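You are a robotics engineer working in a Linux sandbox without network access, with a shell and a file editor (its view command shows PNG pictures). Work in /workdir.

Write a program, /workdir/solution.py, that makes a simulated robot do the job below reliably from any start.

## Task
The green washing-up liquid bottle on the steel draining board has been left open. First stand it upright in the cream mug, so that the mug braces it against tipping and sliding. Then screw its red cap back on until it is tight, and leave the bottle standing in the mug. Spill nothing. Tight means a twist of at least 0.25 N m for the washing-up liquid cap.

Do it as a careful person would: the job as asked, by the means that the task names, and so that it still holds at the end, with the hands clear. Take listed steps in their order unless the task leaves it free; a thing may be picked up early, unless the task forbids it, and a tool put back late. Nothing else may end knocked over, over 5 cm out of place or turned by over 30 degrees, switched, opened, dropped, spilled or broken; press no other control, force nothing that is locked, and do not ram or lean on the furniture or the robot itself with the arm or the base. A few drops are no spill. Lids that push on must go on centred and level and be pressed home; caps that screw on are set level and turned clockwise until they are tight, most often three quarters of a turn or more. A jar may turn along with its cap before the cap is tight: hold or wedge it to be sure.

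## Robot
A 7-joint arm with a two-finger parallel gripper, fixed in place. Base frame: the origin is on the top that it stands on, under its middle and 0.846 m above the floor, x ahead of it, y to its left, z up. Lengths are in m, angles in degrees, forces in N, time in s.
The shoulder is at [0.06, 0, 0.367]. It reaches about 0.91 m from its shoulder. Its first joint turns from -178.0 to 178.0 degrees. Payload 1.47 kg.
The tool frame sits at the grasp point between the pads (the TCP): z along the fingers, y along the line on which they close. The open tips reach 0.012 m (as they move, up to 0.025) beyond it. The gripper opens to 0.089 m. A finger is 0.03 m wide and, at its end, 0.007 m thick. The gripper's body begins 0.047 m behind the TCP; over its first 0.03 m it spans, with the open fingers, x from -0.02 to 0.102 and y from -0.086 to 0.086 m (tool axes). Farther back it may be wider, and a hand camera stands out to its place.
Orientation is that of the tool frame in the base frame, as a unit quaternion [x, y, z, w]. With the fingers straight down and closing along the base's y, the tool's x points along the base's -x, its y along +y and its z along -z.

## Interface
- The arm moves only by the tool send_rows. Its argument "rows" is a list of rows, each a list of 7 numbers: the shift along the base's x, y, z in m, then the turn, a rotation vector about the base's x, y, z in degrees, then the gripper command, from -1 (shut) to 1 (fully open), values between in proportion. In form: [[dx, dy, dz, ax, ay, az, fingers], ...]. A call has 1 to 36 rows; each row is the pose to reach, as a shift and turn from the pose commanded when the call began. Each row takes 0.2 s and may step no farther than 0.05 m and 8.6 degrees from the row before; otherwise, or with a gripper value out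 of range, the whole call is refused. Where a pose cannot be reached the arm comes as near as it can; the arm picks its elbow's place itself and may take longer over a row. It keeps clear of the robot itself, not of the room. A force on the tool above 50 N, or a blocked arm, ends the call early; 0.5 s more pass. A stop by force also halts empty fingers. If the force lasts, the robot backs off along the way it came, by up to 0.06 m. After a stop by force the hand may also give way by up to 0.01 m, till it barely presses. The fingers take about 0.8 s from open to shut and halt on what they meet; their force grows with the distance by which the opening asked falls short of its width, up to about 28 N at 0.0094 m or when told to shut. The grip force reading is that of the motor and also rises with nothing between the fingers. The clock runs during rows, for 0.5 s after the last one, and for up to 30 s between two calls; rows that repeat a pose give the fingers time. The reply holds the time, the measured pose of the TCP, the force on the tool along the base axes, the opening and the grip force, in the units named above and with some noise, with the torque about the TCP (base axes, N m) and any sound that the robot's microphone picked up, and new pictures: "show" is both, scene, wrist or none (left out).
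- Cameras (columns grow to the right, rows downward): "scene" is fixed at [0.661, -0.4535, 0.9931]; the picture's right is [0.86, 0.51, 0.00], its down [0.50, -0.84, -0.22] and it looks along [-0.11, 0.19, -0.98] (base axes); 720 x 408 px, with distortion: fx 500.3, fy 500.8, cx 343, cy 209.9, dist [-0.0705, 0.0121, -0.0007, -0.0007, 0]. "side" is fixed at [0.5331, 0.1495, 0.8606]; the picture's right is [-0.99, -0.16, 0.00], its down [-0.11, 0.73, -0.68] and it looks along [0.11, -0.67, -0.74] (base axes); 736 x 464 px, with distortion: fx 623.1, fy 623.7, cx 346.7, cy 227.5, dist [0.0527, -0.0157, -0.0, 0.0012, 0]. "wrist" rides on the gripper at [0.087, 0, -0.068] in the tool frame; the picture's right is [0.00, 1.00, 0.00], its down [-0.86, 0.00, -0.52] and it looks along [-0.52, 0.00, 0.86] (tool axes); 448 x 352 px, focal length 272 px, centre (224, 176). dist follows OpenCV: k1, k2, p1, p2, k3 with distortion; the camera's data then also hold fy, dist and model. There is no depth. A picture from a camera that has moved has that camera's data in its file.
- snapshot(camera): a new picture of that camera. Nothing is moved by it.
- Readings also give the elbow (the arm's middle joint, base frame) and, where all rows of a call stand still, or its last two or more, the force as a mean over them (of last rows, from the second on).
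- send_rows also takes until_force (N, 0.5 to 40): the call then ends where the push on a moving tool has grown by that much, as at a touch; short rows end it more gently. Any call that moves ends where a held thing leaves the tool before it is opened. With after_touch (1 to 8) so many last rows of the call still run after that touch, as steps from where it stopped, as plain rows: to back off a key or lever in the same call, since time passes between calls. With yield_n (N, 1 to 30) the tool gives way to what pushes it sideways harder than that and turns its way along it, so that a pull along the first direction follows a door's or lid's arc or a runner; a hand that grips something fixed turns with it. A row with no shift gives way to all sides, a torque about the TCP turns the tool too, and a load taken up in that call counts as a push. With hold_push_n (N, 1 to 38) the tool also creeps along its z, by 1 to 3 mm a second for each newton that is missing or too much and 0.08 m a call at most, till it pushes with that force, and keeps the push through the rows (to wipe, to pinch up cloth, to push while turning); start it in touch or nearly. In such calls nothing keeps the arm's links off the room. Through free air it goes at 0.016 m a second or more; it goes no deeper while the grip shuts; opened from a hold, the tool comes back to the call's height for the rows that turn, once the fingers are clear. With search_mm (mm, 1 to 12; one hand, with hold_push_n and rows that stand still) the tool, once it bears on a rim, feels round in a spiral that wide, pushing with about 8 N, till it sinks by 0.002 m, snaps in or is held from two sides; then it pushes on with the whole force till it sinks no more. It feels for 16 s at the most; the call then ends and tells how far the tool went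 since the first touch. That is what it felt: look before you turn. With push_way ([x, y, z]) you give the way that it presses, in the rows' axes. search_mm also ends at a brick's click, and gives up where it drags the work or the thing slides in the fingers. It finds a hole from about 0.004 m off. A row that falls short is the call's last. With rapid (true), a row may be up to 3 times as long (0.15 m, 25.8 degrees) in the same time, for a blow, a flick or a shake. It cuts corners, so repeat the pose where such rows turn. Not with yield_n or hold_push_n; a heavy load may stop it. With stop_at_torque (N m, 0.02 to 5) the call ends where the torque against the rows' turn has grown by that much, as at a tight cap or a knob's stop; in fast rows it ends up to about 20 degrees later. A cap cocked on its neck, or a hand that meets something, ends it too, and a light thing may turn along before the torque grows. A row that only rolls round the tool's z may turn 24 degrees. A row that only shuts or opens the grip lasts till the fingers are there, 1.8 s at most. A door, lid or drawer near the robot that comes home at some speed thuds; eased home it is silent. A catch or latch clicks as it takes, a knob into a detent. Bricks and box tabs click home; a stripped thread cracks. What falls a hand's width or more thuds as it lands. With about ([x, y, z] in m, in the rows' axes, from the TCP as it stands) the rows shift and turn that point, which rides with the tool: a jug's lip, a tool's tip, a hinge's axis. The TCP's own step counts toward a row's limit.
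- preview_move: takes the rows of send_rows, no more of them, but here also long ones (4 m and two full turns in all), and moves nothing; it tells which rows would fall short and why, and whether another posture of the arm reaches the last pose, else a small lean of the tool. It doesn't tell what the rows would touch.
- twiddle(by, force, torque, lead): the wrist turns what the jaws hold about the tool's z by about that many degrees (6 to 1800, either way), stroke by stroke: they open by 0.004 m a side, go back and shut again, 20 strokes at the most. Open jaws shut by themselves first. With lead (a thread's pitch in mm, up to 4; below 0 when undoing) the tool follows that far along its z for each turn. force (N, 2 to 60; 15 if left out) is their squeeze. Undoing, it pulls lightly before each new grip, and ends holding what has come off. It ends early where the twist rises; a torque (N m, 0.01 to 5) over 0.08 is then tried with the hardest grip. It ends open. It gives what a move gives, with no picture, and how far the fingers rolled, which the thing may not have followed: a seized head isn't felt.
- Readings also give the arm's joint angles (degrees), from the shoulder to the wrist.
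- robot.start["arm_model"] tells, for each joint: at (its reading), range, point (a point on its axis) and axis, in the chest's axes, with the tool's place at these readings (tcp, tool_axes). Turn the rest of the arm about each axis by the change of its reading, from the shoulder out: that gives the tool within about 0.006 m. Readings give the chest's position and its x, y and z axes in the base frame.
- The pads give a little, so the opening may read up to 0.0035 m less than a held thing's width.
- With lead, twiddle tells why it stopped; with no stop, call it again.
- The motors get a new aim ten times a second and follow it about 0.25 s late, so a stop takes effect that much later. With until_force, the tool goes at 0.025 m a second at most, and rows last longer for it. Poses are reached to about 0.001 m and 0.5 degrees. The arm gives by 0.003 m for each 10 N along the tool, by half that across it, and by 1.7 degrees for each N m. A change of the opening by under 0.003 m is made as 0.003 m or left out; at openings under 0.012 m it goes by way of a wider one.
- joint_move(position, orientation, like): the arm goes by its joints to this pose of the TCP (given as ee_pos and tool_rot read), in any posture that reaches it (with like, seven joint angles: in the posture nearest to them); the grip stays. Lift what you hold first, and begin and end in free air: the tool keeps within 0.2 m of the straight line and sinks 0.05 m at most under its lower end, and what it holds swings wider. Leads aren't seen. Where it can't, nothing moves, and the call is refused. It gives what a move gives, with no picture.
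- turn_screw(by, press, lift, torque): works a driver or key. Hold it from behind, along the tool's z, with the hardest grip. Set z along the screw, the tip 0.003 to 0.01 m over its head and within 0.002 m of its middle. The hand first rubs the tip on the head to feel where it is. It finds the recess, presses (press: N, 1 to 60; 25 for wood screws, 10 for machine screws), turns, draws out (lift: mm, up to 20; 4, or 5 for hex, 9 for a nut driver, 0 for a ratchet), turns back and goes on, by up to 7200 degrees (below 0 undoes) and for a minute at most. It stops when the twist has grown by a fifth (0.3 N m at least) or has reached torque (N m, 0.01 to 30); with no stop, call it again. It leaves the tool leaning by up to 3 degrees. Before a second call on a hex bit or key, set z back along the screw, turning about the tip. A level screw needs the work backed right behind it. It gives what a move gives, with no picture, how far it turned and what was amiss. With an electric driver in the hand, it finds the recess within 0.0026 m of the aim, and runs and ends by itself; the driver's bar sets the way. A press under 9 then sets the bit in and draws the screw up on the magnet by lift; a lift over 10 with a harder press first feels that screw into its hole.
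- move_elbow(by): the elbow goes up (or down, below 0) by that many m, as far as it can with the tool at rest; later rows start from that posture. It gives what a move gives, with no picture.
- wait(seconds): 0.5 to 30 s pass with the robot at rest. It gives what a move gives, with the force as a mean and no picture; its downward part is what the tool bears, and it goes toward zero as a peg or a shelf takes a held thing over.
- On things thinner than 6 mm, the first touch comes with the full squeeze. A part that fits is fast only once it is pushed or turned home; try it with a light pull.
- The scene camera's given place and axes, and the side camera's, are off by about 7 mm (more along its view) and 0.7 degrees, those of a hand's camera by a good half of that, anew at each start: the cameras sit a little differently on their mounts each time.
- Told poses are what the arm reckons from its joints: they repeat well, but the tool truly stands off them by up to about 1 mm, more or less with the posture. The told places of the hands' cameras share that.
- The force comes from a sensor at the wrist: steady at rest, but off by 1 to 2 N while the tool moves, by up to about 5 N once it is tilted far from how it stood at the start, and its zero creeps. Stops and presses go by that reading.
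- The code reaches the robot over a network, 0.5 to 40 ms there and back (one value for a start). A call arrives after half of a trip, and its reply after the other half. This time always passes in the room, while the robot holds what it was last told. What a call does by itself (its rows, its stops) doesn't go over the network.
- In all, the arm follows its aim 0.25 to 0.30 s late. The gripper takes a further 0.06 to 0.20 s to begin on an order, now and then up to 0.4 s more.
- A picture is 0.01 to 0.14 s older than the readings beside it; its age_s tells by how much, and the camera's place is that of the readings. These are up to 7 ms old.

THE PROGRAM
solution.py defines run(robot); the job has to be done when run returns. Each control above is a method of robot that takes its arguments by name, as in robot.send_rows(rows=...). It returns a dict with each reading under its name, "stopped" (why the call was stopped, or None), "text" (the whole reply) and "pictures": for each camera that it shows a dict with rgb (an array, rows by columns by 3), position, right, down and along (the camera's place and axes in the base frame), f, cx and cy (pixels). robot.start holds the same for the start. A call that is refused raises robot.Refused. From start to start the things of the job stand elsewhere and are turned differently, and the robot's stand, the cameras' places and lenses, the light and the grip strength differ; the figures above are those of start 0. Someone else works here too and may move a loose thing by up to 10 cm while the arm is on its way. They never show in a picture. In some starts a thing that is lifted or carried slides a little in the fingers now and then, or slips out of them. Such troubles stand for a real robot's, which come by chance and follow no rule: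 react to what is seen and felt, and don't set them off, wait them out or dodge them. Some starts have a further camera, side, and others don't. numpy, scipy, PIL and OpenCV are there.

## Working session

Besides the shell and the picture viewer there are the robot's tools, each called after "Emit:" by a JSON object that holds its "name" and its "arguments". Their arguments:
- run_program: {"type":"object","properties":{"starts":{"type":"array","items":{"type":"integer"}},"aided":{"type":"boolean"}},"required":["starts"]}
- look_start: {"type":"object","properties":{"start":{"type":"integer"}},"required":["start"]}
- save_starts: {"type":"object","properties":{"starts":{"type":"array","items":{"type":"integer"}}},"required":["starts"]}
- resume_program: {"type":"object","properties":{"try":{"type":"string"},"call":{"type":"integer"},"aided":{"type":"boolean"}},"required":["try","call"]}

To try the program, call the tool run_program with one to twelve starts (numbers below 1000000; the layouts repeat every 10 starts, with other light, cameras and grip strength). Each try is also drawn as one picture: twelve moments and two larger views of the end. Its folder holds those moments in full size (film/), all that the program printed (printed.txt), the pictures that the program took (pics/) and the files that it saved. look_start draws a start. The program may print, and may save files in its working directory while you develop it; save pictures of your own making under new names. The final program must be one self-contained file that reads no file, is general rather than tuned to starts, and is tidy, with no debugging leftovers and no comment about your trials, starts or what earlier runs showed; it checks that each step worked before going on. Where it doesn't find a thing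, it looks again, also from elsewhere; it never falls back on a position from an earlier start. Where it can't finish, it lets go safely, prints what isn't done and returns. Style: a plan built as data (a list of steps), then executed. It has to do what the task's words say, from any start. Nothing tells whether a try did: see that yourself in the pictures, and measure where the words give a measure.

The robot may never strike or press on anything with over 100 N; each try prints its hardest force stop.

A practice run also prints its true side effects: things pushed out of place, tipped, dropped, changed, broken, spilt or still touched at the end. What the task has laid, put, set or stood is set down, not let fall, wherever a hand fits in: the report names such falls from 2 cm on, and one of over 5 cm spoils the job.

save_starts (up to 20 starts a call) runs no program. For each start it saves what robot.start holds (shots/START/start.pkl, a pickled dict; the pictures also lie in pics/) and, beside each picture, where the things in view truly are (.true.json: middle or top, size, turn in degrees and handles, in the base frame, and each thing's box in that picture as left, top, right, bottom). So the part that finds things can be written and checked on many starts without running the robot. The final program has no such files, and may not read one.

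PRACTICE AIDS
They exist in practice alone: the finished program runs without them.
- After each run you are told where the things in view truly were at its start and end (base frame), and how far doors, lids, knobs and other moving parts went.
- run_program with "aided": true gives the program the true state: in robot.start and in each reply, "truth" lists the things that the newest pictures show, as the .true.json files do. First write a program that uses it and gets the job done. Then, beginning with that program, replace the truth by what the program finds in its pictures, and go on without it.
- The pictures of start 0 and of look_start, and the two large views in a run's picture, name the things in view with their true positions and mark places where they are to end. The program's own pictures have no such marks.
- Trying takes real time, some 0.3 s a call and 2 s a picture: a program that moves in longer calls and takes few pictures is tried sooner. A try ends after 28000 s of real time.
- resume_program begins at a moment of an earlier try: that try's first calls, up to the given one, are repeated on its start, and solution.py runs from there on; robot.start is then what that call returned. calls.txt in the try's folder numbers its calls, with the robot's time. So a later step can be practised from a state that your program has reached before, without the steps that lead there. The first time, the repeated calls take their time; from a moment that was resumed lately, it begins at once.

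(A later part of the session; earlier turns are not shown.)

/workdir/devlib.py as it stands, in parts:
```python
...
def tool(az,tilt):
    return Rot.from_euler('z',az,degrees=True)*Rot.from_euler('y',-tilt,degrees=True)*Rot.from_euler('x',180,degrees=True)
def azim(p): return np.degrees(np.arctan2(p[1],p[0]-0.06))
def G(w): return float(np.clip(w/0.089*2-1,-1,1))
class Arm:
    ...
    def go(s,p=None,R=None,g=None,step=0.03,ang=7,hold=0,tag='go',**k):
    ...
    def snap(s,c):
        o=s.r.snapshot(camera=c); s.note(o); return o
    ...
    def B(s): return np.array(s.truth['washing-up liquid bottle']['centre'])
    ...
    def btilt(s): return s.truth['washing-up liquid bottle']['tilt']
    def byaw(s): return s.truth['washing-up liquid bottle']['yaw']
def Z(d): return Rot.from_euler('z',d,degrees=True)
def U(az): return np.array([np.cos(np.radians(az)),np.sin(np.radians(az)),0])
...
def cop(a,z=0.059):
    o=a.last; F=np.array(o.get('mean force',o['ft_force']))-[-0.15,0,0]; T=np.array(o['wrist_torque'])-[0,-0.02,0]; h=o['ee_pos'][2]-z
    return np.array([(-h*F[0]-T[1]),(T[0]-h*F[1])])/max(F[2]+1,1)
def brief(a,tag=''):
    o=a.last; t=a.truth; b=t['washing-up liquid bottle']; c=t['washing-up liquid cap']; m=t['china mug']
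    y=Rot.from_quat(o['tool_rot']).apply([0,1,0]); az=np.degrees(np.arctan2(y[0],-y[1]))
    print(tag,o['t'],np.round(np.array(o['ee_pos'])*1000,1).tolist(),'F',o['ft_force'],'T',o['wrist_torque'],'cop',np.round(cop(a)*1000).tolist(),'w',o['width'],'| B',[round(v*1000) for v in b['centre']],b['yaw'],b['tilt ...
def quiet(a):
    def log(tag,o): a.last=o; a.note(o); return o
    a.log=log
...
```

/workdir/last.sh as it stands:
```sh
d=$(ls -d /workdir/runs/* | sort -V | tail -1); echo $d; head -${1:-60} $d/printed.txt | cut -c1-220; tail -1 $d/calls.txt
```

Emit:
{"name": "resume_program", "arguments": {"try": "runs/007_start0", "call": 41, "aided": true}}

```text
start 0: the program ran to its end; ended at 93 s after 15 calls; force stops 0; side effects: dish soap/cap is still touched; picture: runs/016_start0/film.png
truly, at the start (base frame, m): washing-up liquid bottle middle [0.733, -0.46, 0.143], turned -173.0 degrees; china mug top [0.7, -0.247, 0.059], turned -152.0 degrees; mug middle [0.684, -0.256, 0.099], turned -152.0 degrees; washing-up liquid cap middle [0.594, -0.368, 0.06], turned 135.0 degrees
truly, at the end (base frame, m): washing-up liquid bottle middle [0.701, -0.247, 0.15], turned 108.0 degrees; china mug top [0.7, -0.247, 0.059], turned -152.0 degrees; washing-up liquid cap middle [0.701, -0.247, 0.237], turned 0.0 degrees; mug middle [0.684, -0.256, 0.099], turned -152.0 degrees
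 71.9 [702.3, -247.8, 256.5] F [-2.0, -0.3, 18.5] T [-0.1, 0.24, 0.09] cop [5.0, -2.0] w 0.0296 | B [702, -249, 150] 163.0 0 c-b -108.0 g-c -170 M [700, -247, 59] -152.0 
-0.04+0.22 75.5 [701.8, -247.5, 256.8] F [-1.0, -0.2, 16.9] T [0.03, 0.25, 0.06] cop [-6.0, 4.0] w 0.0296 | B [701, -249, 150] 154.0 0 c-b -108.0 g-c -170 M [700, -247, 59] -152.0 
-0.06+0.18 79.3 [702.0, -247.4, 256.8] F [-1.3, 0.0, 17.0] T [0.06, 0.26, 0.08] cop [-3.0, 3.0] w 0.0296 | B [701, -249, 150] 145.0 0 c-b -108.0 g-c -170 M [700, -247, 59] -152.0 
-0.08+0.15 82.9 [702.1, -247.1, 256.8] F [-1.4, -0.2, 17.4] T [0.04, 0.27, 0.09] cop [-2.0, 4.0] w 0.0296 | B [701, -248, 150] 136.0 0 c-b -108.0 g-c -170 M [700, -247, 59] -152.0 
-0.03+0.13 85.2 [702.3, -246.7, 256.7] F [-0.3, 0.0, 1.9] T [0.01, 0.01, -0.01] cop [-0.0, 3.0] w 0.0296 | B [701, -248, 150] 134.0 0 c-b -107.0 g-c -170 M [700, -247, 59] -152.0 in row 3: the torque grew by the
-0.01+0.11 88.0 [702.3, -247.0, 256.8] F [-0.6, -0.4, 0.5] T [-0.06, 0.0, -0.01] cop [46.0, 13.0] w 0.0296 | B [701, -248, 150] 125.0 1 c-b -107.0 g-c -170 M [700, -247, 59] -152.0 
-0.01+0.09 90.6 [702.4, -247.3, 256.7] F [-0.2, 0.5, 0.2] T [0.0, -0.02, 0.0] cop [8.0, -82.0] w 0.0296 | B [701, -248, 150] 116.0 0 c-b -108.0 g-c -169 M [700, -247, 59] -152.0 
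-0.01+0.07 93.4 [702.5, -246.8, 256.7] F [-0.4, 0.2, 0.2] T [-0.02, -0.04, -0.01] cop [58.0, -50.0] w 0.0296 | B [701, -247, 150] 108.0 0 c-b -108.0 g-c -170 M [700, -247, 59] -152.0
```

```bash
cd /workdir; cat > e15.py <<'E'
def run(robot):
    a=Arm(robot); quiet(a); a.snap('wrist')
    C=a.C()
    a.go([C[0],C[1],0.28],tool(60,0),g=G(0.018),hold=3,show='wrist')
    a.go(a.p+[0,0,-0.02],step=0.002,until_force=3,show='wrist'); brief(a,'touch')
    u=U(azim(C))
    for i in range(5):
        a.go(a.p+[0,0,-0.007]-u*0.0011,step=0.002,show='wrist'); brief(a,'down %.1f'%a.last['grip_force'])
    for i in range(5):
        a.go(a.p-np.r_[cop(a),0]*0.1,R=Z(-5)*a.R,ang=2.5,show='wrist'); brief(a)
        if a.btilt()>5: return
    for i in range(7):
        a.go(a.p+[0,0,-0.002]-np.r_[cop(a),0]*0.1,step=0.002,show='wrist'); brief(a,'more')
        if a.last['stopped']: break
        a.go(R=Z(-5)*a.R,ang=2.5,show='wrist'); brief(a)
        if a.last['stopped']: break
    print(a.last['text'])
E
cat devlib.py e15.py > solution.py; sed -n 42,49p runs/013_start0/calls.txt
```

```text
42 71.9 s snapshot
43 74.7 s send_rows
44 76.5 s send_rows
45 77.7 s send_rows
46 81.3 s send_rows
47 84.5 s send_rows
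48 86.7 s send_rows
49 90.5 s send_rows
```

Emit:
{"name": "resume_program", "arguments": {"try": "runs/013_start0", "call": 47, "aided": true}}

```text
start 0: the program ran to its end; ended at 105 s after 16 calls; force stops 0; side effects: dish soap/cap is still touched; picture: runs/017_start0/film.png
truly, at the start (base frame, m): washing-up liquid bottle middle [0.733, -0.46, 0.143], turned -173.0 degrees; china mug top [0.7, -0.247, 0.059], turned -152.0 degrees; mug middle [0.684, -0.256, 0.099], turned -152.0 degrees; washing-up liquid cap middle [0.594, -0.368, 0.06], turned 135.0 degrees
truly, at the end (base frame, m): washing-up liquid bottle middle [0.702, -0.246, 0.15], turned 141.0 degrees; china mug top [0.7, -0.247, 0.059], turned -152.0 degrees; washing-up liquid cap middle [0.701, -0.246, 0.237], turned 25.0 degrees; mug middle [0.684, -0.256, 0.099], turned -152.0 degrees
8.0 g-c 5 M [700, -247, 59] -152.0 
down 0.0 93.1 [700.9, -245.9, 271.0] F [-3.1, 1.4, 23.9] T [0.05, 0.16, -0.02] cop [18.0, -10.0] w 0.0128 | B [701, -247, 150] 163.0 1 c-b -108.0 g-c 5 M [700, -247, 59] -152.0 
down 3.5 94.5 [700.7, -246.4, 270.6] F [-3.6, 1.5, 29.5] T [-0.02, 0.09, -0.02] cop [20.0, -11.0] w 0.0152 | B [702, -248, 150] 163.0 2 c-b -108.0 g-c 5 M [700, -247, 59] -152.0 
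down 5.3 95.9 [701.6, -246.5, 270.7] F [-4.1, 1.5, 36.8] T [-0.06, 0.1, -0.02] cop [19.0, -10.0] w 0.016 | B [703, -248, 151] 163.0 2 c-b -108.0 g-c 5 M [700, -247, 59] -152.0 
 96.9 [699.6, -245.3, 270.2] F [-3.6, 1.9, 37.1] T [-0.04, 0.04, 0.04] cop [18.0, -12.0] w 0.0152 | B [702, -247, 150] 159.0 1 c-b -109.0 g-c 5 M [700, -247, 59] -152.0 
 97.8 [699.0, -244.0, 270.2] F [-2.6, 1.8, 36.4] T [-0.08, 0.03, 0.09] cop [12.0, -12.0] w 0.0152 | B [702, -246, 150] 156.0 1 c-b -111.0 g-c 5 M [700, -247, 59] -152.0 
 98.8 [698.4, -242.8, 269.9] F [-0.5, 0.6, 36.0] T [-0.14, -0.04, 0.12] cop [3.0, -7.0] w 0.0152 | B [702, -246, 150] 155.0 0 c-b -114.0 g-c 5 M [700, -248, 59] -152.0 
 99.8 [698.1, -243.3, 269.9] F [0.3, 0.4, 36.0] T [-0.18, -0.04, 0.08] cop [-2.0, -7.0] w 0.0152 | B [702, -246, 150] 150.0 1 c-b -115.0 g-c 5 M [700, -247, 59] -152.0 
 100.8 [698.2, -242.7, 270.0] F [0.8, -1.1, 35.4] T [-0.28, -0.01, 0.09] cop [-6.0, -1.0] w 0.0152 | B [701, -246, 150] 145.0 0 c-b -115.0 g-c 5 M [700, -247, 59] -152.0 
more 101.8 [698.7, -243.0, 270.0] F [-0.4, -0.5, 37.8] T [-0.28, 0.05, 0.01] cop [-0.0, -4.0] w 0.0152 | B [702, -247, 150] 144.0 0 c-b -114.0 g-c 5 M [700, -247, 59] -152.0 
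 103.0 [698.8, -242.8, 269.9] F [-0.1, -0.7, 37.7] T [-0.27, 0.06, 0.13] cop [-2.0, -3.0] w 0.0152 | B [702, -247, 150] 141.0 0 c-b -115.0 g-c 5 M [700, -247, 59] -152.0 
more 104.5 [699.1, -242.8, 271.2] F [0.0, -0.2, 3.8] T [0.01, -0.01, 0.0] cop [-9.0, 11.0] w 0.0136 | B [702, -246, 150] 141.0 0 c-b -116.0 g-c 5 M [700, -247, 59] -152.0 in row 2: the arm was blocked; t
t: 104.5
ee_pos: [0.6991, -0.2428, 0.2712]
tool_rot: [0.965, 0.261, 0.015, 0.02]
ft_force: [0.0, -0.2, 3.8]
wrist_torque: [0.01, -0.01, 0.0]
width: 0.0136
grip_force: 0.0
joint angles: [-17.6, 45.4, -5.1, 61.0, 3.0, 70.9, -52.3]
elbow: [0.293, -0.0791, 0.5349]
joints allow a turn about the tool's z of: [240.0, -130.0]
chest position: [-0.0001, 0.0001, 0.3671]
chest axes: [[1.0, 0.0, 0.0001], [0.0, 1.0, 0.0], [-0.0001, 0.0, 1.0]]
stops so far: 1
stopped in row 2: the arm was blocked; the commanded pose is now the measured one
```

```bash
cd /workdir; ./last.sh 10
```

```text
/workdir/runs/017_start0
touch 88.1 [700.9, -246.2, 271.5] F [-0.1, 0.0, 0.9] T [0.01, -0.02, -0.01] cop [-6.0, 5.0] w 0.0179 | B [700, -246, 150] 163.0 0 c-b -108.0 g-c 5 M [700, -247, 59] -152.0 in row 8: the force on the tool 
down 0.1 89.5 [700.2, -246.4, 271.1] F [0.1, -0.1, 8.2] T [0.01, 0.0, 0.0] cop [-8.0, 3.0] w 0.0179 | B [699, -246, 150] 163.0 0 c-b -108.0 g-c 5 M [700, -247, 59] -152.0 
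down 1.1 90.9 [700.5, -246.4, 270.9] F [-1.0, 0.4, 16.0] T [0.04, 0.09, -0.01] cop [4.0, -3.0] w 0.0184 | B [700, -246, 150] 163.0 0 c-b -108.0 g-c 5 M [700, -247, 59] -152.0 
down 0.0 93.1 [700.9, -245.9, 271.0] F [-3.1, 1.4, 23.9] T [0.05, 0.16, -0.02] cop [18.0, -10.0] w 0.0128 | B [701, -247, 150] 163.0 1 c-b -108.0 g-c 5 M [700, -247, 59] -152.0 
down 3.5 94.5 [700.7, -246.4, 270.6] F [-3.6, 1.5, 29.5] T [-0.02, 0.09, -0.02] cop [20.0, -11.0] w 0.0152 | B [702, -248, 150] 163.0 2 c-b -108.0 g-c 5 M [700, -247, 59] -152.0 
down 5.3 95.9 [701.6, -246.5, 270.7] F [-4.1, 1.5, 36.8] T [-0.06, 0.1, -0.02] cop [19.0, -10.0] w 0.016 | B [703, -248, 151] 163.0 2 c-b -108.0 g-c 5 M [700, -247, 59] -152.0 
 96.9 [699.6, -245.3, 270.2] F [-3.6, 1.9, 37.1] T [-0.04, 0.04, 0.04] cop [18.0, -12.0] w 0.0152 | B [702, -247, 150] 159.0 1 c-b -109.0 g-c 5 M [700, -247, 59] -152.0 
 97.8 [699.0, -244.0, 270.2] F [-2.6, 1.8, 36.4] T [-0.08, 0.03, 0.09] cop [12.0, -12.0] w 0.0152 | B [702, -246, 150] 156.0 1 c-b -111.0 g-c 5 M [700, -247, 59] -152.0 
 98.8 [698.4, -242.8, 269.9] F [-0.5, 0.6, 36.0] T [-0.14, -0.04, 0.12] cop [3.0, -7.0] w 0.0152 | B [702, -246, 150] 155.0 0 c-b -114.0 g-c 5 M [700, -248, 59] -152.0 
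 99.8 [698.1, -243.3, 269.9] F [0.3, 0.4, 36.0] T [-0.18, -0.04, 0.08] cop [-2.0, -7.0] w 0.0152 | B [702, -246, 150] 150.0 1 c-b -115.0 g-c 5 M [700, -247, 59] -152.0 
63 104.5 s send_rows
```

```bash
cd /workdir; cat > e16.py <<'E'
def run(robot):
    a=Arm(robot); quiet(a); a.snap('wrist')
    C=a.C()
    a.go([C[0],C[1],0.28],tool(60,0),g=G(0.022),hold=3,show='wrist')
    a.go(a.p+[0,0,-0.02],step=0.002,until_force=3,show='wrist')
    u=U(azim(C)); m=-U(a.byaw()); A=a.B()+0.022*m
    Q=Rot.from_rotvec(np.cross([0,0,1],m)*4,degrees=True)
    tip=a.p+a.R.apply([0,0,0.0245]); off=-u*0.006+[0,0,-0.034]; tip=tip+0.008*m; R=Q*a.R
    a.go(tip+off-R.apply([0,0,0.0245]),R,step=0.003,hold=2,show='wrist'); brief(a,'down')
    for i in range(12):
        tip=A+Z(-5).apply(tip-A) if i<6 else tip; R=R*Z(6)
        a.go(tip+off-R.apply([0,0,0.0245]),R,ang=3,show='wrist'); brief(a)
        if a.btilt()>7 or a.last['stopped']: return
E
cat devlib.py e16.py > solution.py
```

```text
(no output)
```

Emit:
{"name": "resume_program", "arguments": {"try": "runs/013_start0", "call": 47, "aided": true}}

```text
start 0: the program ran to its end; ended at 111 s after 16 calls; force stops 0; side effects: dish soap/cap is still touched; picture: runs/018_start0/film.png
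truly, at the start (base frame, m): washing-up liquid bottle middle [0.733, -0.46, 0.143], turned -173.0 degrees; china mug top [0.7, -0.247, 0.059], turned -152.0 degrees; mug middle [0.684, -0.256, 0.099], turned -152.0 degrees; washing-up liquid cap middle [0.594, -0.368, 0.06], turned 135.0 degrees
truly, at the end (base frame, m): washing-up liquid bottle middle [0.712, -0.24, 0.15], turned 111.0 degrees; china mug top [0.702, -0.244, 0.059], turned -163.0 degrees; washing-up liquid cap middle [0.713, -0.241, 0.237], turned -11.0 degrees; mug middle [0.685, -0.25, 0.099], turned -163.0 degrees; cold tap spout middle [1.16, -0.192, 0.273], turned to 0.0 degrees (shut 0.0, open 60.0)
truly, parts that move: cold tap spout turns from 0 (shut) to 60 (open) degrees: 0 at the start, 0 to 0 on the way, 0 at the end
down 91.6 [707.2, -248.1, 270.8] F [-4.3, 1.9, 38.2] T [0.21, 0.32, 0.0] cop [12.0, -5.0] w 0.0221 | B [703, -247, 150] 163.0 2 c-b -108.0 g-c 5 M [700, -247, 59] -152.0 
 93.5 [708.4, -247.3, 270.9] F [-3.5, 1.5, 37.5] T [0.19, 0.25, -0.01] cop [11.0, -3.0] w 0.0208 | B [704, -246, 151] 159.0 2 c-b -110.0 g-c 5 M [700, -247, 59] -152.0 
 95.6 [708.8, -245.8, 269.9] F [-3.9, 2.0, 36.4] T [0.15, 0.16, 0.0] cop [16.0, -7.0] w 0.0248 | B [704, -244, 150] 154.0 2 c-b -110.0 g-c 4 M [700, -247, 59] -152.0 
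 97.4 [709.6, -243.8, 270.6] F [-2.4, 2.1, 35.8] T [0.16, 0.11, -0.07] cop [9.0, -8.0] w 0.0189 | B [705, -243, 150] 148.0 1 c-b -110.0 g-c 4 M [700, -248, 59] -152.0 
 99.5 [710.8, -243.0, 270.1] F [-2.7, 2.0, 35.9] T [0.16, 0.2, 0.01] cop [9.0, -7.0] w 0.0232 | B [707, -242, 150] 143.0 1 c-b -111.0 g-c 4 M [700, -248, 59] -152.0 
 101.1 [711.6, -241.6, 270.3] F [-2.9, 2.3, 36.1] T [0.19, 0.14, 0.07] cop [11.0, -8.0] w 0.0208 | B [708, -240, 150] 137.0 1 c-b -111.0 g-c 4 M [700, -248, 59] -152.0 
 103.2 [711.9, -241.9, 269.6] F [-2.6, 2.0, 35.7] T [0.12, 0.04, -0.07] cop [12.0, -8.0] w 0.0248 | B [708, -240, 150] 135.0 1 c-b -115.0 g-c 4 M [700, -248, 59] -152.0 
 105.0 [712.5, -241.1, 270.2] F [-2.5, 1.9, 36.4] T [0.19, 0.08, 0.11] cop [11.0, -6.0] w 0.02 | B [709, -240, 150] 134.0 1 c-b -117.0 g-c 1 M [700, -247, 59] -152.0 
 106.0 [712.7, -240.9, 270.2] F [-2.4, 1.8, 36.4] T [0.13, 0.06, 0.27] cop [11.0, -7.0] w 0.02 | B [709, -240, 150] 132.0 1 c-b -121.0 g-c 2 M [700, -247, 59] -153.0 
 107.2 [713.0, -241.0, 270.2] F [-2.1, 2.0, 35.9] T [0.15, 0.02, 0.26] cop [10.0, -7.0] w 0.02 | B [710, -240, 150] 127.0 1 c-b -122.0 g-c 2 M [701, -246, 59] -156.0 
 108.4 [713.6, -240.9, 270.0] F [-1.9, 2.2, 35.8] T [0.1, 0.0, 0.27] cop [9.0, -10.0] w 0.02 | B [711, -240, 150] 122.0 1 c-b -122.0 g-c 1 M [701, -245, 59] -159.0 
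 109.6 [713.7, -240.7, 269.8] F [-1.3, 2.2, 35.5] T [0.1, -0.12, 0.27] cop [9.0, -10.0] w 0.02 | B [711, -240, 150] 117.0 1 c-b -122.0 g-c -0 M [702, -245, 59] -161.0 
 110.8 [714.1, -241.3, 269.8] F [-0.7, 1.7, 35.4] T [0.0, -0.09, 0.25] cop [5.0, -10.0] w 0.02 | B [712, -240, 150] 111.0 1 c-b -122.0 g-c -0 M [702, -244, 59] -163.0
```

```bash
cd /workdir && ls && cat devlib.py && cat e16.py && cat e4.py && cat cam.py kin.py
```

```text
cam.py
devlib.py
e1.py
e10.py
e11.py
e12.py
e13.py
e14.py
e15.py
e16.py
e2.py
e3.py
e4.py
e5.py
e6.py
e7.py
e8.py
e9.py
kin.py
last.sh
mont.py
pics
runs
shots
solution.py
start0
v
import numpy as np, pickle
from scipy.spatial.transform import Rotation as Rot
def tool(az,tilt):
    return Rot.from_euler('z',az,degrees=True)*Rot.from_euler('y',-tilt,degrees=True)*Rot.from_euler('x',180,degrees=True)
def azim(p): return np.degrees(np.arctan2(p[1],p[0]-0.06))
def G(w): return float(np.clip(w/0.089*2-1,-1,1))
class Arm:
    def __init__(s,robot):
        s.r=robot; s.last=robot.start; s.g=G(s.last['width']) if s.last['grip_force']<5 else -1; s.sync(); s.truth={}; s.note(s.last)
    def note(s,o):
        t=o.get('truth')
        if t:
            for x in (t['things'] if isinstance(t,dict) else t): s.truth[x['name']]=x
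    def sync(s):
        s.p=np.array(s.last['ee_pos'],float); s.R=Rot.from_quat(s.last['tool_rot'])
    def log(s,tag,o):
        s.last=o; s.note(o)
        R=Rot.from_quat(o['tool_rot']); y=R.apply([0,1,0]); z=R.apply([0,0,1])
        print(tag,'t',o['t'],'p',o['ee_pos'],'az %.1f'%np.degrees(np.arctan2(y[0],-y[1])),'lean',np.round(np.degrees(z[:2]),1).tolist(),'F',o['ft_force'],'T',o['wrist_torque'],'w',o['width'],'j7',round(o['joint angles'][6]),(o['stopped'] or '')[:60],*[l for l in o['text'].split('\n') if 'sound' in l or 'heard' in l])
        return o
    def go(s,p=None,R=None,g=None,step=0.03,ang=7,hold=0,tag='go',**k):
        p=s.p if p is None else np.array(p,float); R=s.R if R is None else R
        if g is not None: s.g=g
        d=p-s.p; rv=(R*s.R.inv()).as_rotvec(degrees=True)
        n=int(max(1,np.ceil(np.linalg.norm(d)/step),np.ceil(np.linalg.norm(rv)/ang))); n=min(n,36-hold)
        rows=[[*(d*i/n),*(rv*i/n),s.g] for i in range(1,n+1)]; rows+=[rows[-1]]*hold
        o=s.log(tag,s.r.send_rows(rows=[[float(x) for x in r] for r in rows],**k))
        s.p,s.R=p,R
        if o['stopped'] or 'hold_push_n' in k or 'yield_n' in k: s.sync()
        return o
    def jm(s,p,R,like):
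        o=s.log('jm',s.r.joint_move(position=[float(x) for x in p],orientation=[float(x) for x in R.as_quat()],like=[float(x) for x in like])); s.p=np.array(p,float); s.R=R
    def snap(s,c):
        o=s.r.snapshot(camera=c); s.note(o); return o
    def tr(s):
        print('   TRUE',' | '.join(f"{n[-3:]} {x.get('centre',x.get('top'))} {x.get('yaw')} {x.get('tilt','')}" for n,x in s.truth.items() if 'washing-up l' in n or 'china' in n))
    def B(s): return np.array(s.truth['washing-up liquid bottle']['centre'])
    def M(s): return np.array(s.truth['china mug']['top'])
    def C(s): return np.array(s.truth['washing-up liquid cap']['centre'])
    def btilt(s): return s.truth['washing-up liquid bottle']['tilt']
    def byaw(s): return s.truth['washing-up liquid bottle']['yaw']
def Z(d): return Rot.from_euler('z',d,degrees=True)
def U(az): return np.array([np.cos(np.radians(az)),np.sin(np.radians(az)),0])
def wrap(a,m=360): return (a+m/2)%m-m/2
def bottle_in(a):
    B=a.B(); M=a.M()
    az=azim(B); az+=np.clip(wrap(a.byaw()-az,180),-30,30); u=U(az)
    a.jm([0.48,-0.2,0.36],tool(-25,20),[-25,0,0,120,0,40,0])
    N=np.array([B[0],B[1],0.243])-0.0067*u
    a.go(N-0.03*u+[0,0,0.04],tool(az,45),g=G(0.05),show='wrist')
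    a.go(N,step=0.015,g=G(0.04),hold=1)
    a.go(g=-1,hold=3,show='wrist',tag='close'); a.tr()
    a.go(a.p+[0,0,0.02],step=0.01,show='wrist'); a.tr()
    a.go(a.p-0.05*u+[0,0,0.095],step=0.02)
    u=U(azim(M))
    a.go(np.array([M[0],M[1],a.p[2]])-0.0067*u,tool(azim(M),45),step=0.02,hold=1,show='wrist'); a.snap('side'); a.tr()
    d=a.M()-a.B(); d[2]=0; a.go(a.p+d)
    a.go(a.p+[0,0,-0.125],step=0.005,until_force=3,show='wrist'); a.tr()
    a.go(g=G(0.05),hold=3,show='wrist'); a.tr()
    a.go(a.p+[0,0,0.05],show='wrist'); a.tr()
def cop(a,z=0.059):
    o=a.last; F=np.array(o.get('mean force',o['ft_force']))-[-0.15,0,0]; T=np.array(o['wrist_torque'])-[0,-0.02,0]; h=o['ee_pos'][2]-z
    return np.array([(-h*F[0]-T[1]),(T[0]-h*F[1])])/max(F[2]+1,1)
def brief(a,tag=''):
    o=a.last; t=a.truth; b=t['washing-up liquid bottle']; c=t['washing-up liquid cap']; m=t['china mug']
    y=Rot.from_quat(o['tool_rot']).apply([0,1,0]); az=np.degrees(np.arctan2(y[0],-y[1]))
    print(tag,o['t'],np.round(np.array(o['ee_pos'])*1000,1).tolist(),'F',o['ft_force'],'T',o['wrist_torque'],'cop',np.round(cop(a)*1000).tolist(),'w',o['width'],'| B',[round(v*1000) for v in b['centre']],b['yaw'],b['tilt'],'c-b',wrap(c['yaw']-b['yaw']),'g-c %.0f'%wrap(az-c['yaw']),'M',[round(v*1000) for v in m['top']],m['yaw'],(o['stopped'] or '')[8:40])
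def quiet(a):
    def log(tag,o): a.last=o; a.note(o); return o
    a.log=log
def brief2(a,u,tag=''):
    o=a.last; t=a.truth; b=t['washing-up liquid bottle']; c=t['washing-up liquid cap']; m=t['china mug']
    R=Rot.from_quat(o['tool_rot']); v=np.cross([0,0,1],u); A=np.array([u,v,[0,0,1]])
    y=R.apply([0,1,0]); az=np.degrees(np.arctan2(y[0],-y[1]))
    p=np.array(o['ee_pos'])-[*m['top'][:2],0]
    print(tag,'p',np.round(A@p*1000,1).tolist(),'F',np.round(A@o['ft_force'],1).tolist(),'Ttool',np.round(R.inv().apply(o['wrist_torque']),2).tolist(),'cop',np.round((A@(p+np.r_[cop(a,0.052),0]))[:2]*1000).tolist(),'w',o['width'],'| B',np.round((A@(a.B()-a.M()))[:2]*1000).tolist(),b['yaw'],b['tilt'],'c-b',wrap(c['yaw']-b['yaw']),'g-c %.0f'%wrap(az-c['yaw']),'M',[round(v*1000) for v in m['top']],m['yaw'],(o['stopped'] or '')[8:40])
def run(robot):
    a=Arm(robot); quiet(a); a.snap('wrist')
    C=a.C()
    a.go([C[0],C[1],0.28],tool(60,0),g=G(0.022),hold=3,show='wrist')
    a.go(a.p+[0,0,-0.02],step=0.002,until_force=3,show='wrist')
    u=U(azim(C)); m=-U(a.byaw()); A=a.B()+0.022*m
    Q=Rot.from_rotvec(np.cross([0,0,1],m)*4,degrees=True)
    tip=a.p+a.R.apply([0,0,0.0245]); off=-u*0.006+[0,0,-0.034]; tip=tip+0.008*m; R=Q*a.R
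    a.go(tip+off-R.apply([0,0,0.0245]),R,step=0.003,hold=2,show='wrist'); brief(a,'down')
    for i in range(12):
        tip=A+Z(-5).apply(tip-A) if i<6 else tip; R=R*Z(6)
        a.go(tip+off-R.apply([0,0,0.0245]),R,ang=3,show='wrist'); brief(a)
        if a.btilt()>7 or a.last['stopped']: return
def run(robot):
    a=Arm(robot); C=a.C()
    bottle_in(a)
    a.go([C[0],C[1],0.3],tool(azim(C),0))
    a.go([C[0],C[1],0.10],g=G(0.045))
    a.go([C[0],C[1],0.079],step=0.005,hold=1)
    a.go(g=-1,hold=3,show='wrist');a.tr()
    a.go([C[0],C[1],0.29]);a.snap('side');a.tr()
    B=a.B()
    a.go([B[0],B[1],0.29],tool(140,0),show='wrist',hold=1); a.tr()
    a.go(a.p+[0,0,-0.02],show='wrist',hold=1); a.tr()
    a.go(a.p+[0,0,-0.025],step=0.001,until_force=3,show='wrist'); a.tr()
    for i in range(4): a.go(a.p+[0,0,-0.001],hold=2)
    print(robot.preview_move(rows=[[0,0,0,0,0,0,-1]])['text'])
    for i in range(4):
        a.go(R=Z(-55)*a.R,ang=8,hold_push_n=8,stop_at_torque=0.35,show='wrist'); a.tr()
import numpy as np, cv2, pickle
def ray(p,uv):
    K=np.array([[p['f'],0,p['cx']],[0,p.get('fy',p['f']),p['cy']],[0,0,1.]])
    x=cv2.undistortPoints(np.array(uv,float).reshape(-1,1,2),K,np.array(p.get('dist',np.zeros(5)),float)).reshape(-1,2)
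    return x[:,:1]*np.array(p['right'])+x[:,1:]*np.array(p['down'])+np.array(p['along'])
def tri(obs):
    A=np.zeros((3,3));b=np.zeros(3)
    for p,uv in obs:
        r=ray(p,uv)[0];r/=np.linalg.norm(r);P=np.eye(3)-np.outer(r,r);A+=P;b+=P@np.array(p['position'])
    return np.linalg.solve(A,b)
def onz(p,uv,z):
    r=ray(p,uv);o=np.array(p['position']);return o+r*((z-o[2])/r[:,2:])
def S(s): return pickle.load(open(f'/workdir/shots/{s}/start.pkl','rb'))['pictures']
import numpy as np, pickle
from scipy.spatial.transform import Rotation as Rot
from scipy.optimize import least_squares
d=pickle.load(open('/workdir/shots/0/start.pkl','rb')); M=d['arm_model']; CH=np.array(d['chest position'])
def fk(q):
    R=np.eye(3); t=np.zeros(3); pts=[]
    for i in range(7):
        a=np.array(M['axis'][i]);a/=np.linalg.norm(a); p=np.array(M['point'][i])
        pts.append(R@p+t+CH)
        Ri=Rot.from_rotvec(a*np.radians(q[i]-M['at'][i])).as_matrix()
        t=t+R@(p-Ri@p); R=R@Ri
    return R@np.array(M['tcp'])+t+CH, R@np.array(M['tool_axes']).T, pts
def ik(p,R,q0):
    lo,hi=np.array(M['range']).T
    def res(q):
        a,b,_=fk(q); return np.r_[(a-p)*1000,np.degrees(Rot.from_matrix(b@R.T).as_rotvec())*3,(q-q0)*0.002]
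    s=least_squares(res,np.clip(q0,lo+1,hi-1),bounds=(lo,hi),max_nfev=60)
    return s.x,np.linalg.norm(s.fun[:6])
def tool(az,tilt):
    return (Rot.from_euler('z',az,degrees=True)*Rot.from_euler('y',-tilt,degrees=True)).as_matrix()@np.diag([1.,-1,-1])
if __name__=='__main__':
    for r in [0.62,0.68,0.72,0.76,0.79,0.82,0.85,0.88]:
        for tilt in [0,20,30,45,60]:
            out=[]
            for daz in [0,30,45,60,90]:
                q,e=ik(np.array([0.06+r,0,0.235]),tool(daz,tilt),np.array([0,30,0,100,0,30,0.]))
                out.append('  x ' if e>1 else '%4d'%q[3])
                if daz==0: q0=q
            print(r,tilt,out,np.round(q0))
```

```bash
cd /workdir && ls runs && cat runs/018_start0/printed.txt | head -120 && cat runs/018_start0/calls.txt | tail -40
```

```text
002_start0
003_start0
004_start0
005_start0
006_start0
007_start0
008_start0
009_start0
010_start0
011_start0
012_start0
013_start0
014_start0
015_start0
016_start0
017_start0
018_start0
down 91.6 [707.2, -248.1, 270.8] F [-4.3, 1.9, 38.2] T [0.21, 0.32, 0.0] cop [12.0, -5.0] w 0.0221 | B [703, -247, 150] 163.0 2 c-b -108.0 g-c 5 M [700, -247, 59] -152.0 
 93.5 [708.4, -247.3, 270.9] F [-3.5, 1.5, 37.5] T [0.19, 0.25, -0.01] cop [11.0, -3.0] w 0.0208 | B [704, -246, 151] 159.0 2 c-b -110.0 g-c 5 M [700, -247, 59] -152.0 
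 95.6 [708.8, -245.8, 269.9] F [-3.9, 2.0, 36.4] T [0.15, 0.16, 0.0] cop [16.0, -7.0] w 0.0248 | B [704, -244, 150] 154.0 2 c-b -110.0 g-c 4 M [700, -247, 59] -152.0 
 97.4 [709.6, -243.8, 270.6] F [-2.4, 2.1, 35.8] T [0.16, 0.11, -0.07] cop [9.0, -8.0] w 0.0189 | B [705, -243, 150] 148.0 1 c-b -110.0 g-c 4 M [700, -248, 59] -152.0 
 99.5 [710.8, -243.0, 270.1] F [-2.7, 2.0, 35.9] T [0.16, 0.2, 0.01] cop [9.0, -7.0] w 0.0232 | B [707, -242, 150] 143.0 1 c-b -111.0 g-c 4 M [700, -248, 59] -152.0 
 101.1 [711.6, -241.6, 270.3] F [-2.9, 2.3, 36.1] T [0.19, 0.14, 0.07] cop [11.0, -8.0] w 0.0208 | B [708, -240, 150] 137.0 1 c-b -111.0 g-c 4 M [700, -248, 59] -152.0 
 103.2 [711.9, -241.9, 269.6] F [-2.6, 2.0, 35.7] T [0.12, 0.04, -0.07] cop [12.0, -8.0] w 0.0248 | B [708, -240, 150] 135.0 1 c-b -115.0 g-c 4 M [700, -248, 59] -152.0 
 105.0 [712.5, -241.1, 270.2] F [-2.5, 1.9, 36.4] T [0.19, 0.08, 0.11] cop [11.0, -6.0] w 0.02 | B [709, -240, 150] 134.0 1 c-b -117.0 g-c 1 M [700, -247, 59] -152.0 
 106.0 [712.7, -240.9, 270.2] F [-2.4, 1.8, 36.4] T [0.13, 0.06, 0.27] cop [11.0, -7.0] w 0.02 | B [709, -240, 150] 132.0 1 c-b -121.0 g-c 2 M [700, -247, 59] -153.0 
 107.2 [713.0, -241.0, 270.2] F [-2.1, 2.0, 35.9] T [0.15, 0.02, 0.26] cop [10.0, -7.0] w 0.02 | B [710, -240, 150] 127.0 1 c-b -122.0 g-c 2 M [701, -246, 59] -156.0 
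 108.4 [713.6, -240.9, 270.0] F [-1.9, 2.2, 35.8] T [0.1, 0.0, 0.27] cop [9.0, -10.0] w 0.02 | B [711, -240, 150] 122.0 1 c-b -122.0 g-c 1 M [701, -245, 59] -159.0 
 109.6 [713.7, -240.7, 269.8] F [-1.3, 2.2, 35.5] T [0.1, -0.12, 0.27] cop [9.0, -10.0] w 0.02 | B [711, -240, 150] 117.0 1 c-b -122.0 g-c -0 M [702, -245, 59] -161.0 
 110.8 [714.1, -241.3, 269.8] F [-0.7, 1.7, 35.4] T [0.0, -0.09, 0.25] cop [5.0, -10.0] w 0.02 | B [712, -240, 150] 111.0 1 c-b -122.0 g-c -0 M [702, -244, 59] -163.0 
24 48.9 s send_rows
25 50.0 s send_rows
26 50.1 s preview_move
27 52.1 s send_rows
28 54.1 s send_rows
29 56.0 s send_rows
30 58.0 s send_rows
31 60.8 s send_rows
32 62.0 s send_rows
33 63.2 s send_rows
34 64.4 s send_rows
35 65.4 s send_rows
36 66.4 s send_rows
37 67.4 s send_rows
38 68.6 s send_rows
39 69.6 s send_rows
40 70.9 s send_rows
41 71.9 s send_rows
42 71.9 s snapshot
43 74.7 s send_rows
44 76.5 s send_rows
45 77.7 s send_rows
46 81.3 s send_rows
47 84.5 s send_rows
48 84.5 s snapshot
49 85.9 s send_rows
50 88.2 s send_rows
51 91.6 s send_rows
52 93.5 s send_rows
53 95.6 s send_rows
54 97.4 s send_rows
55 99.5 s send_rows
56 101.1 s send_rows
57 103.2 s send_rows
58 105.0 s send_rows
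59 106.0 s send_rows
60 107.2 s send_rows
61 108.4 s send_rows
62 109.6 s send_rows
63 110.8 s send_rows
```

View /workdir/start0/pics/000_scene.png

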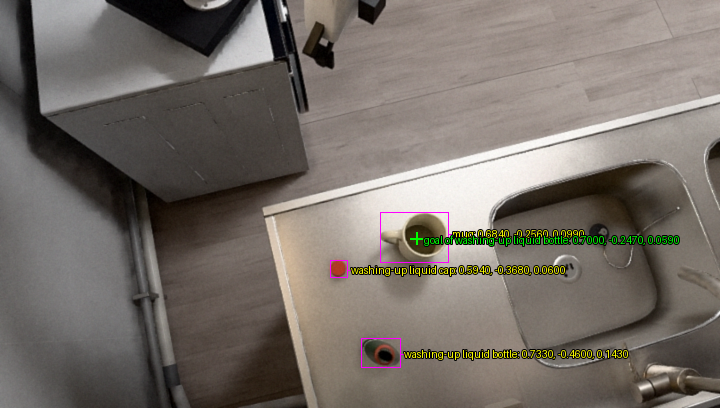

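View /workdir/runs/018_start0/film.png

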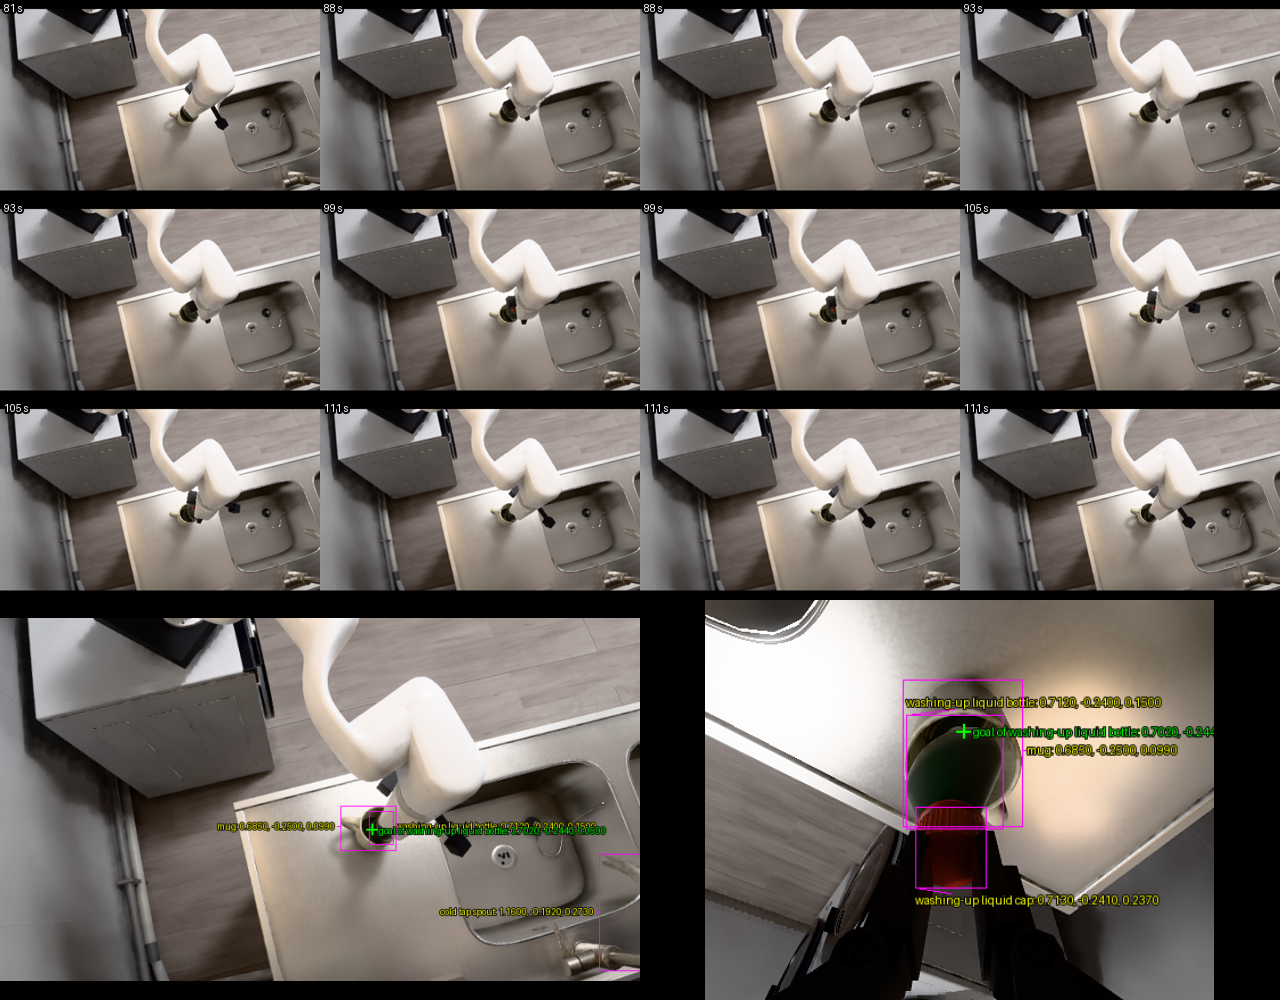

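View /workdir/start0/pics/000_side.png

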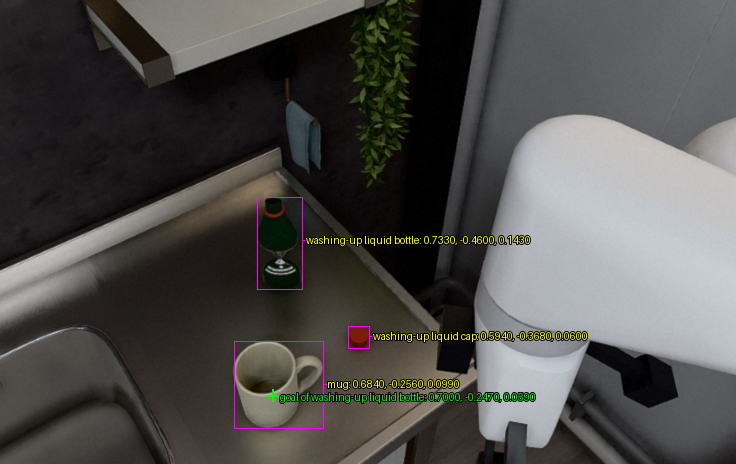

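```bash
cd /workdir && cat > e17.py <<'EOF'
def run(robot):
    a=Arm(robot); quiet(a); a.snap('wrist')
    C=a.C(); az=azim(C); u=U(az); v=U(az+90); A=np.array([u,v,[0,0,1]])
    print('C',C,'byaw',a.byaw(),'az',az)
    a.go([C[0],C[1],0.29],tool(az,0),g=G(0.014),hold=3)
    for tilt in (0,8,15,30,45):
        R=tool(az,tilt); corner=np.array([-0.007 if tilt else 0,0,0.0245])
        a.go(np.array([C[0],C[1],0.257])-R.apply(corner),R,hold=2); F0=np.array(a.last['mean force']); T0=np.array(a.last['wrist_torque'])
        a.go(a.p+[0,0,-0.02],step=0.001,until_force=2)
        p0=a.p.copy(); q0=np.array(a.last['joint angles'])
        for d in (0.003,0.010,0.018):
            o=a.go(p0+[0,0,-d]-0.16*d*u,R,step=0.004,hold=3,show='wrist')
            F=np.array(o['mean force'])-F0; T=np.array(o['wrist_torque'])-T0; p=np.array(o['ee_pos'])
            h=p[2]-0.245; c=np.array([-h*F[0]-T[1],T[0]-h*F[1],0])/F[2]
            print(tilt,d,'z',p[2],'dp',np.round(A@(p-p0)*1000,1),'F',np.round(A@F,1),'contact',np.round(A@c*1000,1)[:2],'rot',np.round(A@(Rot.from_quat(o['tool_rot'])*R.inv()).as_rotvec(degrees=True),2),'dq',np.round(np.array(o['joint angles'])-q0,1),a.btilt(),o['width'])
        a.go(p0+[0,0,0.0],R,step=0.004); a.go(p0+[0,0,0.02],R,step=0.005)
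EOF
cat devlib.py e17.py > solution.py
```

```text
(no output)
```

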